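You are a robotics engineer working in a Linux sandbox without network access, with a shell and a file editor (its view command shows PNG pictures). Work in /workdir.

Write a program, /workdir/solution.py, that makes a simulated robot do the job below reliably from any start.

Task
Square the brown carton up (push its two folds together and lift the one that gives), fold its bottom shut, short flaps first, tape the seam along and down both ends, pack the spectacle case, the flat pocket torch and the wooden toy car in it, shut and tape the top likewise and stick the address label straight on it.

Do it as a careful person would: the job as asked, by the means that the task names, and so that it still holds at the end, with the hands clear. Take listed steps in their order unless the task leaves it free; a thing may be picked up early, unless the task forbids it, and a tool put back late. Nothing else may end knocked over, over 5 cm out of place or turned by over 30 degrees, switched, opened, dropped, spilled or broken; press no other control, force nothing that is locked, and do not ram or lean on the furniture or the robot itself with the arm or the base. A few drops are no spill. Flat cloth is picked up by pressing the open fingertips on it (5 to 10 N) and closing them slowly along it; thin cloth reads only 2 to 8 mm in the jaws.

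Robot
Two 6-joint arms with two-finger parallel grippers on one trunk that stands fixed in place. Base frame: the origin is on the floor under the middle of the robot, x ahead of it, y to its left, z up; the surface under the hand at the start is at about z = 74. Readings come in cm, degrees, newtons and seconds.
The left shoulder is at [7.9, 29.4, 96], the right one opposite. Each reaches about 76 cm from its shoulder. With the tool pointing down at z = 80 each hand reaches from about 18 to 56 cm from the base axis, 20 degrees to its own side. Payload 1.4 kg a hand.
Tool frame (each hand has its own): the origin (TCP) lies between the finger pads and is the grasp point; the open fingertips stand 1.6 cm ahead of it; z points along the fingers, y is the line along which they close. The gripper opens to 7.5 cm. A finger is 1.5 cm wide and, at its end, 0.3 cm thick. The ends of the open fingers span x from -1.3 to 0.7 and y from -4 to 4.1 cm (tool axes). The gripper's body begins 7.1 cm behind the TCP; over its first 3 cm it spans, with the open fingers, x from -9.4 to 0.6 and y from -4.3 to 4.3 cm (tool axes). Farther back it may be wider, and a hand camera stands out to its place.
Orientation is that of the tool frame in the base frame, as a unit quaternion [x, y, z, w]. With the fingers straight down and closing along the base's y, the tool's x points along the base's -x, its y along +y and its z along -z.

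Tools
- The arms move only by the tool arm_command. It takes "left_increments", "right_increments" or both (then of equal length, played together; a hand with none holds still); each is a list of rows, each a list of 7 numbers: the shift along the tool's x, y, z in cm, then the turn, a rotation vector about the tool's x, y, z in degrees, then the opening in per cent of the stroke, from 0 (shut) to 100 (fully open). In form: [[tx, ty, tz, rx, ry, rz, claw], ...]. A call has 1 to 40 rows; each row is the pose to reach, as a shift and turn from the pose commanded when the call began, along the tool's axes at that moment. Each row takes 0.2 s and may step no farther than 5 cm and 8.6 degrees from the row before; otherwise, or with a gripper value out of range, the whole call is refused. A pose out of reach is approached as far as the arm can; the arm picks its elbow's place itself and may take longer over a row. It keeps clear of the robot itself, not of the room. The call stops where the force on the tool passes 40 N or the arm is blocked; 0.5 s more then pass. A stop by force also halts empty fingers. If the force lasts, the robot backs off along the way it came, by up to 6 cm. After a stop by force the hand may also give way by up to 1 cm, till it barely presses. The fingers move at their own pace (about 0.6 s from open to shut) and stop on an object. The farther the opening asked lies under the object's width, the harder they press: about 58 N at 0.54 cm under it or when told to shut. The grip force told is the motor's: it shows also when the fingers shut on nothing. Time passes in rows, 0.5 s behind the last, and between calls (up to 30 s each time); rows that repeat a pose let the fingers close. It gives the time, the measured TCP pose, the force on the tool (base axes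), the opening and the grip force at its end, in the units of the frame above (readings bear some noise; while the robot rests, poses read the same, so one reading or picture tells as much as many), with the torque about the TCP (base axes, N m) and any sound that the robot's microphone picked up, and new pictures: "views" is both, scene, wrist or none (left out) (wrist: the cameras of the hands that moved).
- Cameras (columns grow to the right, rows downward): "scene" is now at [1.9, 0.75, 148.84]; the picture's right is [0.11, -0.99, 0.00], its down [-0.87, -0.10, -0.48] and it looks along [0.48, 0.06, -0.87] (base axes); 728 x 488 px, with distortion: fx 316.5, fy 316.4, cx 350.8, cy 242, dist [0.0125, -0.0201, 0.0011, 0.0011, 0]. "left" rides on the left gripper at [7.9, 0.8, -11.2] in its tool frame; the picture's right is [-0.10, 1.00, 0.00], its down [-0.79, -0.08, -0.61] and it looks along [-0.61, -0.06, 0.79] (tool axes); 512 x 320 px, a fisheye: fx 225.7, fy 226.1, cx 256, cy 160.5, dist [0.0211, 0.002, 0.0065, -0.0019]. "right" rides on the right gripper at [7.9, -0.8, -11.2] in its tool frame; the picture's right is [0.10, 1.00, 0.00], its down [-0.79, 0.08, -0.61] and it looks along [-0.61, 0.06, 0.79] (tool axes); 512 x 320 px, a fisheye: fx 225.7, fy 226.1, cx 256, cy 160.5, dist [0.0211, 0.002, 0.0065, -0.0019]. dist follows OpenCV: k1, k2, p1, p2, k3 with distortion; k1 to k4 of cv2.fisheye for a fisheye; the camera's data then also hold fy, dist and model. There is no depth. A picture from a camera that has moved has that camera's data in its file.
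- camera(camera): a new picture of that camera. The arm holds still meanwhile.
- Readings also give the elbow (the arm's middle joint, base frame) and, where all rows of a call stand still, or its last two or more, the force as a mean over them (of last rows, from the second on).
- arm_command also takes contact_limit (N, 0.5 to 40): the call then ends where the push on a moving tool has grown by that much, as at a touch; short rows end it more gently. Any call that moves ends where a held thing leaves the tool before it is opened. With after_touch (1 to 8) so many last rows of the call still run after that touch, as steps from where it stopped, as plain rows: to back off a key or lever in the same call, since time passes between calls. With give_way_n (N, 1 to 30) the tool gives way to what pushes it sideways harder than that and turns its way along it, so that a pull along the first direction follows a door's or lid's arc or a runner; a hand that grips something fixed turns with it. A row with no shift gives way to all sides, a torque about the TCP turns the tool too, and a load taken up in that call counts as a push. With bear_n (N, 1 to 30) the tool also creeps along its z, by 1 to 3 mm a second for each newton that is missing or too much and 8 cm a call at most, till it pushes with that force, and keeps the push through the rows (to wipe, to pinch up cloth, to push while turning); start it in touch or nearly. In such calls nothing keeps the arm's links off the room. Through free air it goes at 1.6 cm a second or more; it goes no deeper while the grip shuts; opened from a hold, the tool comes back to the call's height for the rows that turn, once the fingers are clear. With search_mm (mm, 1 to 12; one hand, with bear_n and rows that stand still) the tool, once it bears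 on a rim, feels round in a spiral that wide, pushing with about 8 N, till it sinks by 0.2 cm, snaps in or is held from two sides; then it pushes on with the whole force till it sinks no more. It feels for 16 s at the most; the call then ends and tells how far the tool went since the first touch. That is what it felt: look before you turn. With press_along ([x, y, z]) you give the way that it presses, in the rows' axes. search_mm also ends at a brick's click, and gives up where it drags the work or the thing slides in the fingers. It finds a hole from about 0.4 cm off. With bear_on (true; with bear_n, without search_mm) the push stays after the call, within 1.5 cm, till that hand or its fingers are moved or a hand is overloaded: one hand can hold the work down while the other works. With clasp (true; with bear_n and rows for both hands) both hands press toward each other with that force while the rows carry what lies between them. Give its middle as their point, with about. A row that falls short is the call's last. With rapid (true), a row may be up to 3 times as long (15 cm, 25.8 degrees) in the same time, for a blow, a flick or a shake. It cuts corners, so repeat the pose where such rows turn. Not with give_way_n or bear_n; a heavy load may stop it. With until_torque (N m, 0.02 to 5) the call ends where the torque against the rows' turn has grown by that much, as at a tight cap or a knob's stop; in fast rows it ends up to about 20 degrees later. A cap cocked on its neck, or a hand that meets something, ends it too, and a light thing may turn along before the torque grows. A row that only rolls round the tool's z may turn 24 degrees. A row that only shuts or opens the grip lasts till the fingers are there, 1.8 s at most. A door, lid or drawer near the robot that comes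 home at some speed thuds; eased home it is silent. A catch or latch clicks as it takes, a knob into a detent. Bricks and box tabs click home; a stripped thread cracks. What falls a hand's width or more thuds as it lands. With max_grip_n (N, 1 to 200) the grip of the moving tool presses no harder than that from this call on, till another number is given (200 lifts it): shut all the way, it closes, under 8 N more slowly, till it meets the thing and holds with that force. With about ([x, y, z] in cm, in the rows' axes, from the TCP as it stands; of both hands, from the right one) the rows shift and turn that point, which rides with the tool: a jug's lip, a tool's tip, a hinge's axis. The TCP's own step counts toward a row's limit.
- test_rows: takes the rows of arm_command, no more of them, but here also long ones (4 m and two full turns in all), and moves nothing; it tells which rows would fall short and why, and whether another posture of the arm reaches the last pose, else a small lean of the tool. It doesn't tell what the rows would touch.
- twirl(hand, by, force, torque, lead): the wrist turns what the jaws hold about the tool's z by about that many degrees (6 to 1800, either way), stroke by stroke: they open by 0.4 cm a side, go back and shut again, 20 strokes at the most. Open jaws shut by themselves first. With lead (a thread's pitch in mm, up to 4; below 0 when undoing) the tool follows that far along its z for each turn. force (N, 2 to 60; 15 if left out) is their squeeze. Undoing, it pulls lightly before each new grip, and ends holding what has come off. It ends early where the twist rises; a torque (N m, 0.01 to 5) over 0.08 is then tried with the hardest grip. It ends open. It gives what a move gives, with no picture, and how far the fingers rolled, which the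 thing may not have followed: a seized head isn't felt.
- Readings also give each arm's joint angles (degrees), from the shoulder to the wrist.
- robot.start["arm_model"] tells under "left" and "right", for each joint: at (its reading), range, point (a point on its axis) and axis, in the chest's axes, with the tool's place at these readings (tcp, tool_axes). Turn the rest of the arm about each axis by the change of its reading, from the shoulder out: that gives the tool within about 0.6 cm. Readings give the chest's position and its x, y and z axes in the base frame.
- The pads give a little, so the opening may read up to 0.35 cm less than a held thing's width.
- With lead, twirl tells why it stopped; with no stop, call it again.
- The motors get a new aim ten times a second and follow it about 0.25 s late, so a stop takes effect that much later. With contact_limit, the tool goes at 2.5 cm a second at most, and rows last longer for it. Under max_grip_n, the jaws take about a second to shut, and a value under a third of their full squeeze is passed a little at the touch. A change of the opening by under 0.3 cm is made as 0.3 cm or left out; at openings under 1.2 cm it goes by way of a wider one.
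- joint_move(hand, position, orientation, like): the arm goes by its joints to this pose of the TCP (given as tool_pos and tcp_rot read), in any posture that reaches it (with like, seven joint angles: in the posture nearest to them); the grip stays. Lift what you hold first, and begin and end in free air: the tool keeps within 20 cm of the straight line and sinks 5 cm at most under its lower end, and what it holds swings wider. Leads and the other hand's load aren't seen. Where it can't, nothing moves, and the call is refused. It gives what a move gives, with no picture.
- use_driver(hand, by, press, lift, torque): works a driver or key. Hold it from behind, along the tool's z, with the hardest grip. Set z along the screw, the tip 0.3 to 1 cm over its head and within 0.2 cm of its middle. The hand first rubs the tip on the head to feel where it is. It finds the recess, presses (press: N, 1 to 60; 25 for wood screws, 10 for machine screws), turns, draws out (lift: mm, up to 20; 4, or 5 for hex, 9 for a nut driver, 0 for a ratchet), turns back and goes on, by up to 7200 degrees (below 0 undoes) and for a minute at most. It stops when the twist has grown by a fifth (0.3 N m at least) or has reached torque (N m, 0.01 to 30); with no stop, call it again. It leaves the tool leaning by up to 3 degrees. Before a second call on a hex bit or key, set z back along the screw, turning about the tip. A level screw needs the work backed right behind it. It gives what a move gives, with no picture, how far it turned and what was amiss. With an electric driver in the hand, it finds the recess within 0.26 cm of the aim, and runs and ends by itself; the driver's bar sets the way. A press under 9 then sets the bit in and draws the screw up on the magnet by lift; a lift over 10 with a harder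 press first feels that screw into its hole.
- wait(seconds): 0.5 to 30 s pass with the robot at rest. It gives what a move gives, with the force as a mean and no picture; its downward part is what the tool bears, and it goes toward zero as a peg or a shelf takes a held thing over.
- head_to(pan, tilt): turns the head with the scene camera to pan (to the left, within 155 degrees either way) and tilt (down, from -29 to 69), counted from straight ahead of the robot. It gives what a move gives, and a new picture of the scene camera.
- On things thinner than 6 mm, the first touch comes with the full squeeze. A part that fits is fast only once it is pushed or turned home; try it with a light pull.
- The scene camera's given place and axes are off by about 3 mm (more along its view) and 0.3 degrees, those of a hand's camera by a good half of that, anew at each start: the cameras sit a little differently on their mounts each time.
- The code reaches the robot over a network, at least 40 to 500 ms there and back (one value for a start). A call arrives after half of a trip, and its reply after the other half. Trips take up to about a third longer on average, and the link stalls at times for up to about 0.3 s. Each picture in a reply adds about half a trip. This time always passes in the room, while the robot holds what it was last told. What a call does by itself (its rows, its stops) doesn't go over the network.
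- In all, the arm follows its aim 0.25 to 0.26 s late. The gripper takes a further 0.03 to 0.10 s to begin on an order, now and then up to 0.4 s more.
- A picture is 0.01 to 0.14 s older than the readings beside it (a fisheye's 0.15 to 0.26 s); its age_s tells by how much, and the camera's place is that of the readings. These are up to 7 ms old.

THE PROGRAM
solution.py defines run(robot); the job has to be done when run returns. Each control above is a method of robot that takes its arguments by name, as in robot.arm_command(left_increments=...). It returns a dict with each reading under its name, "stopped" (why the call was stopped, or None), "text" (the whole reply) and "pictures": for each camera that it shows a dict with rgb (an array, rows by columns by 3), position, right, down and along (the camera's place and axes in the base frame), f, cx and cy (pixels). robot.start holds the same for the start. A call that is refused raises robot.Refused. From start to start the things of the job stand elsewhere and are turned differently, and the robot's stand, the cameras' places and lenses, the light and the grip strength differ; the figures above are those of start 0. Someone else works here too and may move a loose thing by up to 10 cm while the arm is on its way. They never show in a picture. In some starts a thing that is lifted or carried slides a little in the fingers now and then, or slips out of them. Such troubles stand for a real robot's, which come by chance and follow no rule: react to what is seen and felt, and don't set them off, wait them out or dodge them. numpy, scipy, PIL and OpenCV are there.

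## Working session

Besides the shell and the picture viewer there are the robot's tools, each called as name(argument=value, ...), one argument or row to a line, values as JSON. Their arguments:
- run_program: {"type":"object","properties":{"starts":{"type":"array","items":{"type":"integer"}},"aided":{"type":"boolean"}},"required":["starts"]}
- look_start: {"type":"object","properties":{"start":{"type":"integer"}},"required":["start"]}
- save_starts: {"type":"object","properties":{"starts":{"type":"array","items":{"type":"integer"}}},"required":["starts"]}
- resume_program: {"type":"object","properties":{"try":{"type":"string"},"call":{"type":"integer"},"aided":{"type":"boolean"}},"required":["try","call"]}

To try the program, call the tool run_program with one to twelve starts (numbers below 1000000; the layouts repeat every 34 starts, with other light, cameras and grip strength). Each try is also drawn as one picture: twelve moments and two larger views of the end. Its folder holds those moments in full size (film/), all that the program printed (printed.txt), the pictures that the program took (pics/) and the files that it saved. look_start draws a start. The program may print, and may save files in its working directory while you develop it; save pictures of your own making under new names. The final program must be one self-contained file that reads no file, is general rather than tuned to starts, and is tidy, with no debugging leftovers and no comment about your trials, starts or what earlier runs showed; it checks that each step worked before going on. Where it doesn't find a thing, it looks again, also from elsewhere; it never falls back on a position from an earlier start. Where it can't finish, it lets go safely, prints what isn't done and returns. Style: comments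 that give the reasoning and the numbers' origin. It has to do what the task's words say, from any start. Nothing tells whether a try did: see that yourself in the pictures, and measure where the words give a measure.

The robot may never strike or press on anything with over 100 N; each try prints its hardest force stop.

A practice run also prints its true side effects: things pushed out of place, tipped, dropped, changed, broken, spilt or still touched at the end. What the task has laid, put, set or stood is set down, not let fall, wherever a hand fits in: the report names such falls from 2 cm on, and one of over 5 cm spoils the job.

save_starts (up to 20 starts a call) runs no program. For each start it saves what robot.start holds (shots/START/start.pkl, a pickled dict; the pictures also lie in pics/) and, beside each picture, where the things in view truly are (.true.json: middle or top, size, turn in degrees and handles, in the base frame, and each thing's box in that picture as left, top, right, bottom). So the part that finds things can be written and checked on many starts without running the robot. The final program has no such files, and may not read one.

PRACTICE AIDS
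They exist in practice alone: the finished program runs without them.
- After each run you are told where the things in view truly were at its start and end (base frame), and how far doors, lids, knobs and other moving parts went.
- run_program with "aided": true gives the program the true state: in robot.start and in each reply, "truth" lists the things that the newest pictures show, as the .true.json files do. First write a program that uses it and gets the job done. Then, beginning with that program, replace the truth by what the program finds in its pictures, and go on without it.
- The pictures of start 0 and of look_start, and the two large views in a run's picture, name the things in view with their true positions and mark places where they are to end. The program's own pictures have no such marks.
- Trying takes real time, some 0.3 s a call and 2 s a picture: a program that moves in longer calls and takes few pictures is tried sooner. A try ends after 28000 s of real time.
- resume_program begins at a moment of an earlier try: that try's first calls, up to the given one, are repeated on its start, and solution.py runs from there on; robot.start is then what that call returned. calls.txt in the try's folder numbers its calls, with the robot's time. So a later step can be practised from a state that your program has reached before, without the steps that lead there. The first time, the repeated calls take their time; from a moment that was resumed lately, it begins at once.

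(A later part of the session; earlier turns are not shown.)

```bash
cd /workdir && cat src/steps4.py
```

```text
# ---------------------------------------------------------------- shutting an end
KEPT = 0.57  # the share of a bend that a crease keeps if it has lasted 10 s


def iron(p, azimuth, steeper=0):
    """Finger ends at p, pointing down so far that the fingers' slanted edge lies level for 11 cm behind them."""
    return pointing(p, 54 + steeper, azimuth, 180)


@again_if_missed
def bend_short_flap(job, k):
    """Takes a short flap by its edge and bends it in as far as the hand fits between the long flaps.

    A push could not begin this: the finger ends slide on the flaps from about 8 degrees on, and the soft tube shears away.
    """
    carton = job.carton

    def way(last, *choice):
        held = [carton.hinge(k, share * last) @ pinch(*choice, reach=7.2) for share in (0, 0.3, 0.55, 0.8, 1)]
        return [shifted(held[0], 4.5 * Z)] + held

    plan = feasible(job.choose("right", way, [(55, 50, 45), (-3, -1.5, 0, 1.5, 3), range(-50, 51, 10), (1, -1)], enough=2.0,
                               opening=[OPEN] * 2 + [0.4] * 4, skip=["carton"], work=[carton.but(shear=90).blocks(held=k)] * 6,
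                               cost=lambda last, along, slant, flip: 0.1 * (55 - last) + 0.004 * abs(slant)), "bend a short flap")
    grasp_flap(job, "right", OPEN, plan.way[:2])
    job.move("right", *plan.way[2:], step=1.2, turn=4)
    job.call("wait", seconds=10)
    job.move("right", *plan.way[4:2:-1], step=1.2, turn=5)
    job.put_carton(carton.folded(k, KEPT * plan.choice[0]))
    off_flap(job, "right", k)


@again_if_missed
def iron_short_flap(job, k, last):
    """Presses straight down on the bent flap's edge, which needs no second hand. Down between the walls, the
    flap squares the tube. The finger ends point to the right flap's crease, so that one can be pressed past level."""
    carton, first = job.carton.but(shear=90), job.carton.upper[k]
    # The flap's angle, how far the finger ends are past its edge and over it, and the force.
    stages = [(first, 3.8, 2.5, 0), (first, 3.8, -0.4, 0), (50, 3.5, -0.4, 3), (70, 2.8, -0.4, 5), (88, 2.2 + k, -0.4, 6)]
    tips = [carton.on_flap(k, angle, FLAP) + past * carton.seam + up * Z for angle, past, up, _ in stages]
    tips.append(carton.on_flap(k, last, 6.2) if k == 0 else tips[-1])

    def way(swing, steeper):
        return [iron(p, bearing(carton.seam) + swing, steeper * share) for p, share in zip(tips, (0, 0, 0, 0, 0.3, 1))]

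    plan = feasible(job.choose("right", way, [(0, -8, 8), (5, 10) if k else (12, 18)], opening=0, skip=["carton"],
                               work=[carton.blocks(held=k)] * 6, cost=lambda swing, _: 0.05 * abs(swing)), "press a short flap")
    arrive(job, "right", 0, plan.way[0])
    job.move("right", *[loaded("right", job.ahead("right", T), (-stage[3] * Z, apply(T, TIP)))
                        for T, stage in zip(plan.way[1:], stages[1:] + stages[-1:])], step=1.2)
    job.call("wait", seconds=10)
    job.move("right", *plan.way[4::-1], step=1.5)
    job.put_carton(carton.folded(k, KEPT * last))


def off_the_end(carton, T):
    """The way out of a pinch on a long flap. The wrist rises, for it is close to its limit and to the robot's stand."""
    return turned(drawn_back(T, 5.5), carton.across, 12, apply(T, -4 * Z))


@again_if_missed
def pinch_long_flap(job, k):
    """Takes a long flap near its left end, with the fingers along its crease."""
    carton, toward = job.carton, (1 if k == 1 else -1)

    def way(along, slant):
        held = [carton.hinge(k, angle) @ pinch(along * toward, -slant * toward, -toward, 5.5) for angle in (carton.upper[k], 30, 62, 76)]
        return [shifted(held[0], 4.5 * carton.hinge(k)[:3, 2]), *held, off_the_end(carton, held[-1])]

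    shut = carton.folded(0, 90).folded(2, 90)
    work = [shut.blocks()] * 2 + [shut.blocks(held=k)] * 2 + [[]] * 2
    plan = feasible(job.choose("left", way, [(8.7, 9.4), (90, 86, 82, 76, 70, 60)], opening=[5, 5, 1, 1, 1, 1], skip=["carton"],
                               work=work, mates=[job.body("right")] * 6, enough=2.0,
                               cost=lambda along, slant: along - 8.7 + (0.2 if k == 1 else 0.05) * (90 - slant)), "take a long flap", -3)
    grasp_flap(job, "left", 5.5, plan.way[:2])


def folding(job, k, *angles):
    """The left hand's poses for these angles of the long flap that it holds."""
    return [job.carton.hinge(k, angle) @ inv(job.carton.hinge(k)) @ job.aim["left"] for angle in angles]


def fold_long_flap(job, k, angle):
    job.move("left", *folding(job, k, *np.linspace(job.carton.upper[k], angle, 6)[1:]), step=1.2, turn=4)
    job.put_carton(job.carton.folded(k, angle))


def spread_near_flap(job):
    """The right hand bends its flap out of the way and leaves it."""
    grip = inv(job.carton.hinge(3)) @ job.aim["right"]
    job.move("right", *[job.carton.hinge(3, SPREAD * share) @ grip for share in (0.5, 1)], step=1.2, turn=5, hold=8)
    job.put_carton(job.carton.folded(3, 0.45 * SPREAD))
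    job.move("right", job.carton.hinge(3) @ grip, step=1.2, turn=5)
    off_flap(job, "right", 3)


def hold_short_flaps(job):
    """Lays the slanted edge of the right hand's fingers across both short flaps and presses them level.

    Left as they spring back, they would jam the first long flap.
    """
    carton = job.carton
    level = carton.middle + (HEIGHT / 2 - 0.1) * Z

    def way(swing, lean, aside):
        edge = level - aside * carton.across
        forward = heading(bearing(carton.seam) + swing)
        T = turned(iron(edge + 5.6 * forward, bearing(forward)), carton.seam, lean, edge)
        # The left flap stands higher, and the heel of the fingers must not come down in front of its edge.
        return [shifted(T, up * Z - back * forward) for up, back in ((11, 2), (5.5, 2), (3.7, 0), (0, 0))]

    work = [carton.blocks()] + [carton.folded(0, 120).folded(2, 120).folded(1, a).blocks() for a in (0, 0, 20)]
    plan = feasible(job.choose("right", way, [(0, 8, 16, 24), (0, 10, 20), (0, 1, 2, 3)], opening=0, skip=["carton"], work=work,
                               mates=job.shapes("left", folding(job, 1, 32) * 4), cost=lambda swing, lean, aside: 0.02 * (swing + lean)),
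                    "hold the short flaps")
    job.opening["right"] = 0
    job.travel("right", plan.way[0])
    *down, low = [job.ahead("right", T) for T in plan.way[1:]]
    job.move("right", *down, loaded("right", low, (-7 * Z, level)), step=1.2, hold=2)
    return plan.way[0]


def finish_long_flap(job, k):
    """The left hand folds as far as its finger under the flap allows. There the right one takes over and presses the flap
    level for a while. Otherwise it would spring back so far that one hand could not press both long flaps down."""
    eased, folded = folding(job, k, 70, 76)
    fold_long_flap(job, k, 76)
    # A stiff crease holds the hand back by 10 degrees, and from so steep a flap the right hand would push the carton away.
    job.move("left", job.ahead("left", folded), step=1, hold=1)
    carton = see_again(job)

    def way(along, *slope):
        spots = [carton.on_flap(k, angle, 5.4 / sin(angle)) + along * carton.seam for angle in (72, 90)]
        return [pointing(p, *slope) for p in (spots[0] + 5 * Z, *spots)]

    work = [carton.folded(k, angle).blocks() for angle in (55, 76, 92)]
    plan = feasible(job.choose("right", way, [(4, 7), (45, 55, 65), range(-60, 91, 30), (0, 180, 90, -90)], opening=0, enough=1.5,
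                               skip=["carton"], work=work, mates=[job.body("left")] * 3,
                               cost=lambda along, pitch, azimuth, roll: 0.02 * (65 - pitch) + 0.03 * along), "press a long flap")
    job.opening["right"] = 0
    job.travel("right", plan.way[0])
    on, level = [job.ahead("right", T) for T in plan.way[1:]]
    job.move("right", shifted(on, 2.2 * Z), step=1)
    job.feel(["right"], -Z, 4, 0.35, 3.2)
    job.opening["left"] = 1.6
    job.glide([eased], [shifted(job.aim["right"], -0.3 * Z)], hold=3)
    job.move("left", off_the_end(carton, eased), step=1.2, turn=3)
    job.move("right", loaded("right", level, (-8 * Z, apply(level, TIP))), step=1)
    job.call("wait", seconds=10)
    job.move("right", on, plan.way[0], step=1.2)
    job.put_carton(carton.folded(k, KEPT * 90))
    job.park("right")
    see_again(job)


def flap_left_up(job):
    """1 if the far long flap stands up, which leaves the dark inside in view. -1 if the near one does, which then
    juts out beyond the carton's end. Else 0."""
    carton, sight = see_again(job), job.look()
    body, card = sight.draw(carton.panels()) > 0, sight.mask("card")
    inside = sight.draw([prism(carton.T @ pose(2.2 * Y), oblong(6.5, 3.4), *[HEIGHT / 2 + CARD] * 2)]) > 0
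    inside &= ~sight.behind(job.body("left"), 0.2)
    dark = sight.light < np.percentile(sight.light[card & body], 80) - 1.0
    beyond = sight.draw([apply(carton.hinge(3, 48), [[x, 0, z] for x in (0, LENGTH / 2) for z in (0, FLAP)])]) > 0
    beyond &= ~grown(body, 4)
    if TRACE: print("   dark", (dark & inside).sum(), inside.sum(), "jut", (card & beyond).sum(), beyond.sum())
    return 1 if (dark & inside).sum() > 0.25 * inside.sum() else -int((card & beyond).sum() > 0.4 * beyond.sum())


@again_if_missed
def press_long_flaps(job):
    """Presses the long flaps down with a finger on each, near their left ends, and stays there.

    If the fingers miss one, they come again more to that side.
    """
    aside = 0.0
    for _ in range(4):
        carton = job.carton
        shut = carton.but(upper=None)
        top = carton.middle + (HEIGHT / 2 + CARD) * Z - 7 * carton.seam + aside * carton.across
        plan = feasible(job.choose("left", lambda pitch: [pointing(top + up * Z, pitch, bearing(carton.seam)) for up in (7.5, 0)],
                                   [(25, 35, 45, 55)], cost=lambda pitch: 0.02 * abs(pitch - 38), opening=OPEN, skip=["carton"],
                                   work=[carton.blocks(), shut.blocks()]), "press the long flaps")
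        arrive(job, "left", OPEN, plan.way[0])
        job.settle({"left": plan.way[0]}, turn=True)
        low = job.ahead("left", plan.way[1])
        job.move("left", low, loaded("left", low, (-16 * Z, top)), step=1, hold=2)
        # Nearer to the seam the fingers have more lever on the flaps.
        job.opening["left"] = 3.5
        job.move("left", loaded("left", shifted(low, -aside * carton.across), (-14 * Z, top)), hold=4)
        job.put_carton(shut)
        side = flap_left_up(job)
        if not side and job.tip("left")[2] < top[2] + 1.6:
            return
        job.move("left", low, plan.way[0], step=1.5)
        job.put_carton(job.carton.but(upper=carton.upper))
        see_again(job)
        aside += 1.1 * side
    raise Failed("the long flaps do not go down")


def shut_end(job):
    """Short flaps, then long flaps."""
    slide_to(job, job.bench, 2.5, 6)
    job.park("left")
    # The goods leave room for a flap to go 16 degrees past level.
    for k, last in ((0, 106 if job.carton.lower is None else 115), (2, 88)):
        bend_short_flap(job, k)
        see_again(job, 8)
        iron_short_flap(job, k, last)
        see_again(job)
    take_near_flap(job, [at_bench(job, job.carton, 90)])
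    steer(job, "right")
    pinch_long_flap(job, 1)
    spread_near_flap(job)
    steer(job, "left")
    above = hold_short_flaps(job)
    fold_long_flap(job, 1, 32)
    job.move("right", above, step=2)
    job.put_carton(job.carton.folded(0, 88).folded(2, 88))
    finish_long_flap(job, 1)
    slide_to(job, job.bench, 3.5, 10)
    job.park("right")
    pinch_long_flap(job, 3)
    steer(job, "left")
    finish_long_flap(job, 3)
    job.park("left")


# ---------------------------------------------------------------- taping
END = LENGTH / 2 + CARD + ROLLER  # from the carton's middle to the roller on an end wall
TAIL = 4.8  # the tape goes about so far down the ends on the leaflet
WALL_SWERVE = 0.8  # on an end wall, the play in the wrist lets the roller go so much farther from the robot than on the top


class Seam:
    """The roller's place is given by how far it is along the seam, from the middle toward the left end, and how high
    over the top. The gun hangs nose down and leans back by so many degrees."""

    def __init__(self, carton):
        self.top, self.way = carton.middle + (HEIGHT / 2 + CARD) * Z, -carton.seam
        self.across, self.aside = carton.across, 0.0

    def hand(self, along, height, lean, forward=0.0, down=0.0):
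        """The command for that pose of the gun, with these pushes (N) at the roller."""
        nose = self.way * sin(lean) - Z * cos(lean)
        G = pose(self.top + along * self.way + self.aside * self.across + height * Z, frame(cross(Z, self.way), x=nose))
        return loaded("right", G @ TAPING_GRIP, (forward * self.way - down * Z, G[:3, 3]), (GUN_WEIGHT * Z, apply(G, GUN_MIDDLE)))

    def roller(self, job):
        p = (job.at("right") @ inv(TAPING_GRIP))[:3, 3] - self.top
        return p @ self.way, p[2]

    def centre(self, job, height):
        """Tape sticks only with the roller within 1.5 cm of the seam, which is about how far it strays from its reading.
        So the head compares the roller's black near end, 2.4 cm from its middle, with the seam ahead of it."""
        sight, here = job.look(), pose(self.top + self.roller(job)[0] * self.way, frame(Z, x=self.way))
        end, black = sight.dark_line(here @ pose([1, 2.4, height]), 9, 2, ~sight.mask("blue"))
        seam, sharp = sight.dark_line(here @ pose(7 * X), 8, 4, sight.mask("card"))
        if TRACE: print("   centre %.1f %.2f %.1f %.2f" % (end, black, seam, sharp))
        if black > 0.5:
            self.aside += np.clip(end - (seam if sharp > 0.06 else 0), -2, 2)


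def pin_plan(job, seam, lean):
    """The left finger ends on the far long flap, clear of the gun's way over the left half."""
    run = [(1, ROLLER, -10), (5, ROLLER, -25), (8, ROLLER, lean), (END + 3, 0, lean), (END + 2, -TAIL, lean), (END + 5, -TAIL, lean + 20)]
    mates = job.shapes("right", [seam.hand(*stage) for stage in run])
    carton = job.carton

    def way(along, *slope):
        return [pointing(seam.top + along * seam.way + 6 * carton.across, *slope)] * len(run)

    def cost(along, pitch, azimuth, roll):
        return 0.003 * abs(roll) + 0.05 * abs(along - 3) + 0.06 * (42 - pitch)

    return feasible(job.choose("left", way, [(0, 3, 5, 7), (20, 27, 35, 42), range(-120, -59, 10), (0, -45, 45, -90, 90)], cost,
                               opening=0, skip=["carton"], work=[carton.blocks()] * len(run), mates=mates),
                    "hold the carton for the tape", -3)


def draw_tape(job):
    """Up the right end, along the seam and down the left end, where the blade cuts the tape.

    The head cannot see the right end. This tells whether it sounded right there: tape rips where a strip begins and as it
    is laid, and it snaps where a strip ends.
    """
    seam = Seam(job.carton)
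    stages = [(8, ROLLER), (END, -1), (END, -TAIL)]
    lean = next((a for a in (-52, -49, -46) if all(solve("right", seam.hand(*s, a, -2.5))[1] > 3 for s in stages)), -44)
    pin = pin_plan(job, seam, lean).way[0]

    def go(*stages, step=0.6, **options):
        job.move("right", *[seam.hand(*stage) for stage in stages], step=step, turn=3, **options)
        return seam.roller(job)

    job.travel("right", seam.hand(-10, ROLLER + 2.5, 4), step=2.5, turn=5)
    seam.centre(job, seam.roller(job)[1])
    seam.aside = middle = seam.aside - WALL_SWERVE
    go((-END - 4, ROLLER + 2, 0), (-END - 6, -1, 4), (-END - 6, -TAIL, 8), step=1.5)
    since = len(job.heard)
    # The wrist gives 1.4 cm a newton along the seam, so a push finds the wall wherever it exactly is.
    wall = go((-END, -TAIL, 8, 3), step=1, hold=2)[0]
    for push, aside in ((4.5, 0), (6, 0), (6, -0.8), (6, 0.8), (7, 0)):
        seam.aside = middle + aside
        wall = go((wall, -TAIL, 8, push), hold=2)[0]
        go((wall, -TAIL + 1.8, 8, push), hold=1)
        whole = "rip" in job.heard[since:]
        if TRACE: print("   wall", len(LOG) - 1, push, aside, whole)
        if whole:
            break
        go((wall, -TAIL + 1.8, 8, 0), (wall, -TAIL, 8, 0), step=1)
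    since = len(job.heard)
    go((wall, -2, 8, push))
    for height in np.arange(-1.6, 4.5, 0.4):
        if go((wall, height, 8, 4))[0] > wall + 1.5:
            break
    else:
        raise Stopped("the roller does not get over the carton's edge")
    # The strip ends if the roller goes on for more than about 3 cm round the edge without pressing.
    level = go((wall + 1.8, height, 8, 0, 5), hold=2)[1]
    level = go((wall + 4, level, 6, 0, 5))[1]
    seam.centre(job, ROLLER)
    level = go((-4, level, -3, 0, 5))[1]
    whole = whole and "snap" not in job.heard[since:]
    level = go((1, level, -10, 0, 5))[1]
    # Half the seam holds the flaps, so the left hand can make way.
    job.move("left", shifted(job.at("left"), 2 * Z + 2 * seam.way), shifted(job.at("left"), 5 * Z + 6 * seam.way))
    job.opening["left"] = 0
    job.travel("left", shifted(pin, 3 * Z))
    job.press("left", pin, -15 * Z)
    seam.centre(job, ROLLER)
    seam.aside -= 0.4
    # The roller is up to 2 cm from where it reads, and that changes with the lean. So the gun takes the lean for
    # the end wall while it still feels the top.
    end = END + np.clip(wall + END, -1.5, 1.5)
    for along, tilt in ((4, -24), (6, -38), (7.5, lean)):
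        level = go((end - END + along, level, tilt, 0, 5))[1]
    under = level - ROLLER
    for along in np.arange(end - 3, END + 5, 0.8):
        end, height = go((along, level, lean, 0, 5.5), step=0.4)
        if height < level - 1:
            break
    else:
        raise Stopped("the roller does not get to the carton's edge")
    seam.aside = middle = seam.aside - WALL_SWERVE
    end = go((end, under - 1, lean), (end - 2.5, under - 1, lean, -3), hold=2)[0]
    for aside in (0, -0.9, 0.9):
        seam.aside = middle + aside
        go((end, under - 0.7, lean, -4.5), hold=2)
        since = len(job.heard)
        go((end, under - TAIL + 0.2, lean, -4))
        if TRACE: print("   end", len(LOG) - 1, aside, job.heard[since:])
        if "rip" in job.heard[since:] or aside > 0:
            break
        go((end, under - TAIL, lean), (end, under - 0.7, lean), step=1)
    since = len(job.heard)
    for tilt in range(lean + 8, lean + 27, 6):
        go((end, under - TAIL + 0.2, tilt, -3.5))
        if "snap" in job.heard[since:]:
            break
    go((end + 6, under - TAIL, tilt), (end + 6, 6, tilt / 2), step=1.5)
    return whole


def tape_shows(job):
    """Whether the head sees tape on every centimetre of the seam and of the first 3 cm down the left end."""
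    carton, sight = job.carton, job.look()
    top = carton.middle + (HEIGHT / 2 + CARD) * Z
    spots = [top + along * carton.seam for along in range(-10, 11)]
    spots += [top - (LENGTH / 2 + CARD) * carton.seam - down * Z for down in (0, 1, 2, 3)]
    px = sight.project([[p + aside * carton.across for aside in (-1, 0, 1)] for p in spots]).round().astype(int)
    return bool(sight.mask("tape")[px[..., 1], px[..., 0]].any(1).all())


@again_if_lost
def tape_once(job, name):
    """If the roller goes astray, the gun has slid in the fingers, and the next try takes it afresh."""
    ready_gun(job)
    slide_to(job, taping_place(job), 2.2, 4)
    take_gun(job, lambda place: TAPING_GRIP)
    flaps, since = job.carton.upper, len(job.heard)
    try:
        press_long_flaps(job)
        whole = draw_tape(job)
    except Stopped as stop:
        if TRACE: print("   taping:", stop)
        if job.heard[since:].count("rip") < 5:
            job.put_carton(job.carton.but(upper=flaps))
        if "left the tool" in str(stop):
            raise
        whole = False
        job.move("right", shifted(job.at("right"), 10 * Z), step=1.5)
    job.move("left", shifted(drawn_back(job.at("left"), 1.5), 4 * Z), step=1.2)
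    set_down(job, name, "right", TAPING_GRIP, job.gun_spot)
    return whole


def tape_seam(job):
    """Tapes the folded end while the left hand holds it shut, and goes over it again if the strip has a gap."""
    for _ in range(4):
        whole = tape_once(job, "tape gun")
        job.park("left")
        see_again(job)
        if whole and tape_shows(job):
            return
    raise Failed("the tape does not cover the seam")
```

```bash
cd /workdir && cat src/steps3.py
```

```text
# ---------------------------------------------------------------- forming the carton
# Angle of the short walls and the squeeze (N) at it, which falls as the walls get a lever. Past 100 degrees a wall
# would meet the left hand.
SQUEEZE = [(2, 24), (4, 24), (7, 23), (15, 16), (22, 12), (35, 8), (50, 6), (70, 4), (90, 4), (102, 4)]
SPRUNG = 45  # about where the walls spring back to
OUTWARD = {"left": -1, "right": 1}


def on_its_side(flat, shear):
    """The flat carton with its short walls raised, on the long wall that was under."""
    right = flat[:3, 0]
    T = pose(flat[:3, 3] + (cos(shear) - 1) * WIDTH / 2 * right, frame(cross(right, Z), x=right))
    return Carton(T, shear).resting()


def at_fold(hand, flat, slope, angle=2, force=0.0, outside=0.0, height=0.7):
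    """The closed finger ends against a fold, pressing toward the other one. The right fold rises with the angle.

    The hand's slope is its tilt away from the carton, its lean toward the robot, a half turn or none, and how much nearer
    to the robot than the fold's middle it is. A leaning hand rolls, so that the lowest corner of its finger ends leads.
    """
    tilt, lean, roll, nearer = slope
    out = OUTWARD[hand] * flat[:3, 0]
    middle = flat[:3, 3] - nearer * flat[:3, 1] + height * Z
    p = middle + ((LENGTH + WIDTH) / 2 + outside) * out
    push = -force * cos(angle / 2) * out
    if hand == "right":
        p = p + WIDTH * (out * (cos(angle) - cos(2)) + Z * (sin(angle) - sin(2)))
        push = force * unit(middle - (LENGTH + WIDTH) / 2 * out - p)
    else:
        p = p + np.clip(angle - 50, 0, 40) / 80 * Z
        tilt += max(0, angle - 100 + 0.75 * (90 - 2 * tilt)) * 0.4
    R = frame(-Z * cos(tilt) - out * sin(tilt), x=-flat[:3, 1]) @ rot(Z, roll + OUTWARD[hand] * min(lean, 20))
    return loaded(hand, tip_at(p, rot(flat[:3, 0], lean) @ R), (push, p))


def folds_plan(job, stages, skip=()):
    """Slopes with which both hands can follow the carton through stages of its flat place, the angle and the force.

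    If they only slide it, the hands may stand more upright, and they may be at the flaps' edges too.
    """
    def way(hand, tilt, lean, roll, nearer):
        slope = tilt, lean, roll, nearer
        if not (lean and roll) and all(solve(hand, at_fold(hand, flat, slope, *stage))[1] > 2 for flat, *stage in stages):
            return (come_down(at_fold(hand, stages[0][0], slope, outside=2.8))
                    + [at_fold(hand, flat, slope, angle) for flat, angle, _ in stages])

    def cost(tilt, lean, roll, nearer):
        return 0.04 * abs(tilt - tilts[0]) + 0.015 * lean + 0.3 * nearer / places[-1]

    tilts, places = ((28, 20, 36), (0, 3)) if stages[-1][1] > 2 else ((15, 25, 35), (0, 5, 10))
    best = Plan(-99.0, None, None)
    for nearer in places:
        if best.score < 0.8:
            plan = job.choose_both(way, [tilts, range(0, 51, 10), (0, 180), [nearer]], opening=0, enough=2.0, cost=cost,
                                   skip=["carton", *skip])
            best = max(best, plan, key=lambda entry: entry.score)
    return best


def feel_table(job, plan):
    """Brings the finger ends down beside the folds and gives the height that they read on the table."""
    flat = job.places["carton"]
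    for hand in HANDS:
        job.opening[hand] = 0
        job.travel(hand, shifted(plan.way[hand][0], Z))
    sight = job.look()
    if not job.review(sight) or not job.find("carton", sight) or differ(job.places["carton"], flat, 1.2, 4):
        raise Missed("something has moved")
    job.put("carton", flat)
    job.glide(**{h: [job.ahead(h, shifted(plan.way[h][1], 1.1 * Z))] for h in HANDS}, step=1)
    return {h: tip[2] - TABLE for h, tip in job.feel(HANDS, -Z).items()}


class Squeeze:
    """Both hands on the folds of the flat carton.

    Pushed at its outer corners the carton is at dead centre, and only a push at the creases between the two layers opens
    it. These lie 0.35 and 0.9 cm over the table. So the hands' height is put right again and again as the wrists bend.
    """

    def __init__(self, job, plan, heights):
        self.job, self.slopes, self.flat, self.angle = job, plan.choice, job.places["carton"], 2
        felt = feel_table(job, plan)
        # A leaning hand that drags on the table digs in, so the hands keep above it till they have met the folds.
        job.glide(**{h: [shifted(job.aim[h], Z)] for h in HANDS})
        self.height = {h: felt[h] + max(above, 0.45) for h, above in zip(HANDS, heights)}
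        self.outside, self.lift = dict.fromkeys(HANDS, 2.2), dict.fromkeys(HANDS, 0.3)
        self.level(0)
        self.level(0)
        # The command for a push lies higher than the fold, so the hands must touch before they push.
        for outside in np.arange(0.4, -2.5, -0.45):
            self.outside = dict.fromkeys(HANDS, outside)
            self.follow([(2, 0)], step=0.7)
            if self.slack() < -1.1:
                self.outside = {h: outside + self.behind(h) for h in HANDS}
                self.height = {h: felt[h] + above for h, above in zip(HANDS, heights)}
                return
        raise Stopped("the fingers do not meet the folds")

    def unloaded(self, hand):
        return apply(at_fold(hand, self.flat, self.slopes[hand], self.angle, 0, self.outside[hand], self.height[hand]), TIP)

    def behind(self, hand):
        return OUTWARD[hand] * self.flat[:3, 0] @ (self.job.tip(hand) - self.unloaded(hand))

    def slack(self):
        """How much nearer to each other the finger ends are than they should be."""
        return -sum(map(self.behind, HANDS))

    def follow(self, stages, **options):
        # Each newton bends the hand down by 0.013 cm more than it reads.
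        self.job.glide(**{h: [at_fold(h, self.flat, self.slopes[h], angle, force, self.outside[h],
                                      self.height[h] + self.lift[h] + 0.013 * force) for angle, force in stages]
                          for h in HANDS}, **options)
        self.angle = stages[-1][0]

    def level(self, force):
        self.follow([(self.angle, force)], step=0.7)
        for h in HANDS:
            self.lift[h] += np.clip(self.unloaded(h)[2] + 0.013 * force - self.job.tip(h)[2], -0.4, 0.4)

    def hold(self, force):
        self.level(force)
        if self.slack() > 1 + force / 12:
            raise Stopped("a finger has slid over its fold")

    def carry(self, goal, force, up):
        """Takes the carton to another place, so far above the table."""
        self.height = {h: z + up for h, z in self.height.items()}
        for self.flat in [self.flat] * (up > 0) + slide_way(self.flat, goal):
            self.job.put("carton", self.flat)
            self.hold(force)
        self.height = {h: z - up for h, z in self.height.items()}


def leave_folds(job, flat):
    job.glide(**{h: [shifted(job.aim[h], out * OUTWARD[h] * flat[:3, 0] + up * (Z - 0.3 * X)) for out, up in ((3, 1.5), (3, 7))]
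                 for h in HANDS})


def slide_way(flat, goal, count=0):
    return [blend(flat, goal, t) for t in np.linspace(0, 1, count or 1 + steps(flat, goal, 2.5, 5))]


def sliding(flat, goal):
    return [(place, 2, 5) for place in slide_way(flat, goal, 4)]


def opening(flat, goal):
    return ([(flat, *SQUEEZE[0])] + [(place, *SQUEEZE[3]) for place in slide_way(flat, goal, 3)]
            + [(goal, *stage) for stage in SQUEEZE[6::3]] + [(goal, 80, 4), (goal, SPRUNG, 0)])


def slide_carton(job, goal):
    """Slides the flat carton between the finger ends, which just clear the table."""
    plan = feasible(folds_plan(job, sliding(job.places["carton"], goal)), "slide the carton", -2.5)
    squeeze = Squeeze(job, plan, (0.35, 0.6))
    squeeze.carry(goal, 3.5, 0)
    squeeze.level(0)


def open_carton(job, goal, height, harder):
    """Squeezes the two folds together and lifts the right one on its arc. Once the folds have opened a little they are
    grooves that hold the finger ends, and the carton can be carried by them to where it is wanted next."""
    flat = job.places["carton"]
    squeeze = Squeeze(job, feasible(folds_plan(job, opening(flat, goal)), "reach the carton's folds", -2.5), (0.15, height))
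    stages = [(angle, min(31, force * harder)) for angle, force in SQUEEZE]
    for share in (0.3, 0.55, 0.8, 1):
        squeeze.hold(share * stages[0][1])
    squeeze.follow(stages[:4], step=1)
    if differ(flat, goal, 1, 3):
        squeeze.carry(goal, stages[3][1], 1.0)
    squeeze.follow(stages[3:7], step=1)
    # At 50 degrees, a carton that has come up flat keeps the hands 3.7 cm farther apart.
    if squeeze.slack() < -1.5:
        return squeeze.follow([(35, 6), (20, 6), (7, 6), (2, 5), (2, 0)], step=1)
    squeeze.follow(SQUEEZE[7:], step=1)
    job.call("wait", seconds=8)
    squeeze.follow([(90, 3), (70, 2), (55, 1), (SPRUNG, 0)], step=1.5)


def choose_places(job):
    """Where to leave the opened carton for standing it up, and whether to slide it there before opening it.

    The nearer it has to lie to the robot, the more it must be turned to the left hand, which takes it by a flap.
    The loose things are taken to be away, and the room that all this takes is reserved.
    """
    flat, fixed = job.places["carton"], job.others("carton", *LOOSE)
    places = [lying(x, y, yaw) for x, y, yaw in itertools.product(range(35, 51, 3), range(-34, -5, 4), range(-130, -69, 10))
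              if yaw < -100 + 4 * (x - 39)]
    places = [T for T in places if room(filled(KINDS["carton"].blocks(T)), fixed) > 1.5]
    best_for_the_hand = lying(48, -20, -85), lying(41, -30, -120)
    places.sort(key=lambda T: min((0.6 * vec(*gap(T, flat)) + gap(T, good)) @ vec(1, 0.3) for good in best_for_the_hand))
    best = (-99, None)
    for goal in [flat] + places:
        cartons = carton_way(job, on_its_side(goal, SPRUNG), LOOSE)
        stand = stand_plan(job, cartons, LOOSE)
        for slide in (False, True)[:1 + (goal is not flat)]:
            score, ways = stand.score + 0.5, [("left", stand.way)]
            for stages in [opening(goal, goal), sliding(flat, goal)] if slide else [opening(flat, goal)]:
                if score > best[0]:
                    plan = folds_plan(job, stages, LOOSE)
                    score, ways = min(score, plan.score + 1 - 0.6 * slide), ways + list((plan.way or {}).items())
            if score > best[0]:
                best = (score, goal, slide, cartons, ways)
            if best[0] > 0.8:
                break
        if best[0] > 0.8:
            break
    if best[1] is None:
        raise Failed("found no place to open the carton")
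    _, goal, slide, cartons, ways = best
    swept = [KINDS["carton"].blocks(T) for T in slide_way(flat, goal)] + [carton.blocks() for carton in cartons]
    job.reserve(np.vstack([*map(filled, swept), *(b for hand, way in ways for b in job.shapes(hand, way, 0))]))
    return goal, slide


def square_up(job):
    """From try to try, the right hand meets its fold at another height and the squeeze gets harder."""
    tries = [(0.9, 1), (1.1, 1.15), (0.75, 1.3), (1.0, 1.3), (1.25, 1.3), (0.6, 1.3), (0.9, 1.3)]
    planned_for = None
    for _ in range(16):
        if planned_for is None or differ(job.places["carton"], planned_for, 1, 3):
            planned_for, (goal, slide) = job.places["carton"], choose_places(job)
        if make_room(job):
            continue
        try:
            if slide:
                slide_carton(job, goal)
            elif tries:
                open_carton(job, goal, *tries.pop(0))
            else:
                break
        except Missed:
            job.search("carton", *LOOSE)
            continue
        except Stopped:
            pass
        flat = job.places["carton"]
        leave_folds(job, flat)
        if job.see_carton(on_its_side(flat, 25), shear=23) and job.carton.shear > 18:
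            return job.reserve()
        job.put("carton", flat)
        job.search("carton")
    raise Failed("the carton did not open")


def see_again(job, shear=0):
    if not job.see_carton(job.carton, shear):
        raise Failed("lost sight of the carton")
    return job.carton


def still_there(job, shear=0):
    before = job.carton
    return not differ(see_again(job, shear).T, before.T, 1.5, 5)


def again_if_missed(step):
    """Repeats a step if the carton turns out to be elsewhere before the hand has done anything to it."""
    def repeated(job, *args):
        for _ in range(4):
            try:
                return step(job, *args)
            except Missed:
                pass
        return step(job, *args)
    return repeated


def arrive(job, hand, opening, T, shear=0):
    job.opening[hand] = opening
    job.travel(hand, T)
    if not still_there(job, shear):
        raise Missed("the carton does not stay in place")


def grasp_flap(job, hand, opening, way, shear=0):
    arrive(job, hand, opening, way[0], shear)
    job.move(hand, *[job.ahead(hand, T) for T in way[1:]], step=1.5)
    job.jaws(hand, 0)
    if not CARD / 3 < job.width(hand) < 1:
        job.missed.append(way[-1])
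        job.jaws(hand, opening)
        job.move(hand, *way[-2::-1])
        see_again(job, shear)
        raise Missed("cannot get hold of a flap")
    job.missed.clear()


def pinch(along, slant, flip, reach=5.8):
    """The hand on a flap, in the flap's frame. With a slant of 90 it comes along the crease."""
    return pose([along, 0, reach], frame(vec(sin(slant), 0, -cos(slant)), y=flip * Y))


def at_bench(job, carton, shear):
    """The carton on the bench. However it is sheared, its far wall is in the same place."""
    carton = carton.but(T=job.bench, shear=shear)
    return carton.moved((job.bench[:3, 1] - carton.across) * WIDTH / 2).resting()


def carton_way(job, start, skip=()):
    """Poses of the carton from lying to standing on the bench, on the way that keeps farthest from other things."""
    goal = at_bench(job, start, start.shear)
    yaw = wrap(bearing(goal.seam) - bearing(start.seam))
    upright = pose(start.middle, goal.moved(yaw=-yaw).T[:3, :3])

    def way(lift, late_shift, late_turn):
        found = []
        for t in np.linspace(0, 1, 9):
            carton = start.but(T=blend(start.T, upright, min(1, 1.15 * t)))
            carton = carton.moved((goal.middle - start.middle) * t ** late_shift, yaw * t ** late_turn)
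            found.append(carton.resting(lift * min(1, 5 * t, 4 * (1 - t))))
        return found

    best = (-99, None)
    for choice in itertools.product((3, 5.5), (0.6, 1, 2), (0.6, 1, 2)):
        cartons = way(*choice)
        free = room(np.vstack([filled(c.blocks()) for c in cartons[1:-1]]), job.others("carton", *skip) + TRUNK)
        best = max(best, (free, cartons), key=lambda entry: entry[0])
        if free > 1.5:
            break
    return best[1]


def stand_plan(job, cartons, skip=()):
    """The flap bends outward as far as the hand must point down to take it, and keeps a third of that bend. For packing,
    that is room for the wrist.

    The lower finger keeps a centimetre more from the short flap beside it: rising under that, it would shear the tube flat.
    """
    start = cartons[0]

    def way(bend, along, slant, reach):
        grip = pinch(along, slant, -1, reach)
        held = [c.hinge(1, -bend * max(0.35, 1 - i / 3)) @ grip for i, c in enumerate(cartons)]
        level = pose((start.hinge(1, 0) @ grip)[:3, 3], held[0][:3, :3])
        return [shifted(level, (10.8 - reach) * start.axis), level, held[0]] + held

    beside = [Block(start.hinge(2) @ pose(FLAP / 2 * Z), (WIDTH, CARD + 2, FLAP + 2))]
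    work = [start.blocks() + beside] * 2 + [start.blocks(held=1) + beside] * 2 + [c.blocks(held=1) for c in cartons[1:]]
    return job.choose("left", way, [range(5, 36, 10), range(1, 8), range(-75, -29, 5), (6.2, 7)], work=work,
                      opening=[OPEN, OPEN, 4] + [1] * len(cartons), skip=["carton", *skip], enough=2.0,
                      cost=lambda bend, along, slant, reach: 0.02 * (bend if start.lower else 25 - min(bend, 25))
                      + 0.08 * max(0, bend - 25) + 0.03 * along + reach - 6.2)


@again_if_missed
def stand_up(job):
    """Takes the lying carton by its upper long flap and stands it on the bench. The left hand keeps hold."""
    cartons = carton_way(job, job.carton)
    plan = feasible(stand_plan(job, cartons), "stand the carton up", -3)
    grasp_flap(job, "left", OPEN, plan.way[:3], 6 * (job.carton.lower is not None))
    job.move("left", *plan.way[4:], step=1.5, turn=4, hold=1)
    # If the pinch is nearer to the flap's edge than meant, the hand now bears on the carton.
    job.move("left", shifted(job.aim["left"], max(0, (job.at("left") - job.aim["left"])[2, 3]) * Z))
    job.put_carton(cartons[-1].folded(1, -0.35 * plan.choice[0]))


def off_flap(job, hand, k):
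    """Opens a pinch and leaves over the flap's edge."""
    job.jaws(hand, 3.5)
    job.move(hand, shifted(job.aim[hand], 5.5 * job.carton.hinge(k)[:3, 2]))


SPREAD = -38  # a long flap that is bent out so far springs back to about -17 degrees


@again_if_missed
def take_near_flap(job, cartons=(), mates=None):
    """The right hand takes the near long flap from above, with a grip that it can keep through these poses of the
    carton. It keeps to the right half, since the left hand will work at the other end."""
    cartons = [job.carton] * 2 + [job.carton.folded(3, SPREAD), *cartons]

    def way(*choice):
        held = [c.hinge(3) @ pinch(*choice) for c in cartons]
        return [shifted(held[0], 5 * Z)] + held[1:]

    plan = feasible(job.choose("right", way, [(4, 6, 8), range(-75, 46, 15), (1, -1)], skip=["carton"], enough=2.0,
                               opening=[OPEN] * 2 + [2] * (len(cartons) - 2), work=[c.blocks() for c in cartons],
                               mates=mates and mates[:1] * 3 + mates,
                               cost=lambda along, slant, flip: 0.1 * (8 - along) + 0.01 * abs(slant + 15)), "take the near flap")
    grasp_flap(job, "right", OPEN, plan.way[:2])
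    return pinch(*plan.choice)


def steer(job, hand):
    """Slides the held carton back to the bench: each pinch turns it by the few degrees that the hand is off."""
    seen = see_again(job)
    goal = at_bench(job, seen, seen.shear)
    job.move(hand, goal.T @ inv(seen.T) @ job.aim[hand], step=1, turn=3)
    job.put_carton(goal)


def on_end_wall(carton, hand, point, pitch, inward, roll):
    """The closed finger ends at that point of an end wall. With inward at 90 degrees they would be square to it."""
    out = OUTWARD[hand] * X
    R = frame(cos(inward) * (cos(pitch) * Y - sin(pitch) * Z) - sin(inward) * out, x=-out) @ rot(Z, roll)
    return carton.T @ tip_at(point + out * (LENGTH / 2 + 0.9), R)


def squeezing(hand, T, force, carton):
    return loaded(hand, T, (-force * OUTWARD[hand] * carton.seam, apply(T, TIP)))


def choose_clasp(job, way, work, skip=()):
    return job.choose_both(way, [range(0, 91, 15), (25, 30, 35, 45, 60, 75), (0, 90, -90, 180)], opening=0, enough=2.5, work=work,
                           cost=lambda pitch, inward, roll: 0.01 * (75 - inward), skip=["carton", *skip])


def slide_to(job, place, shift, turn):
    """Slides the standing carton between two finger ends, unless it is within so many centimetres and degrees of the place.

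    The carton lines up with where the finger ends truly are, so a further try aims off by as much as the last one missed.
    """
    goal = aim = job.carton.but(T=place).resting()
    for _ in range(3):
        carton = job.carton
        if not differ(carton.T, goal.T, shift, turn):
            return

        def way(hand, *slope):
            T, there = [on_end_wall(c, hand, 0 * Z, *slope) for c in (carton, aim)]
            there = tip_at(apply(there, TIP), T[:3, :3])
            return [shifted(T, 3 * OUTWARD[hand] * carton.seam), T, there, shifted(there, 3 * OUTWARD[hand] * aim.seam + 2 * Z)]

        plan = choose_clasp(job, way, [carton.blocks()] * 2 + [aim.blocks()] * 2)
        if plan.score < -1.5:
            return
        for hand in HANDS:
            job.opening[hand] = 0
            job.travel(hand, plan.way[hand][0])
        if still_there(job):
            job.glide(**{h: [squeezing(h, plan.way[h][i], force, c) for i, force, c in
                             ((1, 0, carton), (1, 12, carton), (2, 12, aim), (2, 0, aim), (3, 0, aim))] for h in HANDS}, step=0.8)
            job.put_carton(goal)
            seen = see_again(job)
            aim = aim.moved(np.clip(goal.middle - seen.middle, -2, 2), np.clip(wrap(bearing(goal.seam) - bearing(seen.seam)), -8, 8))


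def set_square(job):
    """Shears the tube to square by its two long flaps: as far past it as it goes first, since the creases keep only two
    thirds of a bend."""
    job.carton = job.carton.but(shear=job.carton.shear + 10)
    carton, flaps = see_again(job, 20), {"left": 1, "right": 3}
    if differ(carton.T, at_bench(job, carton, carton.shear).T, 2, 6):
        steer(job, "left")
        carton = see_again(job, 10)

    def stages(*shears):
        return [at_bench(job, carton, shear).moved(0.6 * Z - 5 * max(0, -cos(shear)) * job.bench[:3, 0]) for shear in shears]

    def follow(cartons, **options):
        job.glide(**{h: [c.hinge(k) @ grips[h] for c in cartons] for h, k in flaps.items()}, step=1, **options)

    grips, check = {"left": inv(carton.hinge(1)) @ job.aim["left"]}, [carton] + stages(carton.shear, 90, 133)
    grips["right"] = take_near_flap(job, check, job.shapes("left", [c.hinge(1) @ grips["left"] for c in check]))
    follow(stages(*np.linspace(carton.shear, 133, 9)))
    job.call("wait", seconds=10)
    square = at_bench(job, carton, 90).folded(1, 0)
    follow(stages(*range(120, 89, -10)) + [square], hold=2)
    job.put_carton(square)
    for hand, k in flaps.items():
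        off_flap(job, hand, k)
    job.park("left")
    see_again(job, 10)
```

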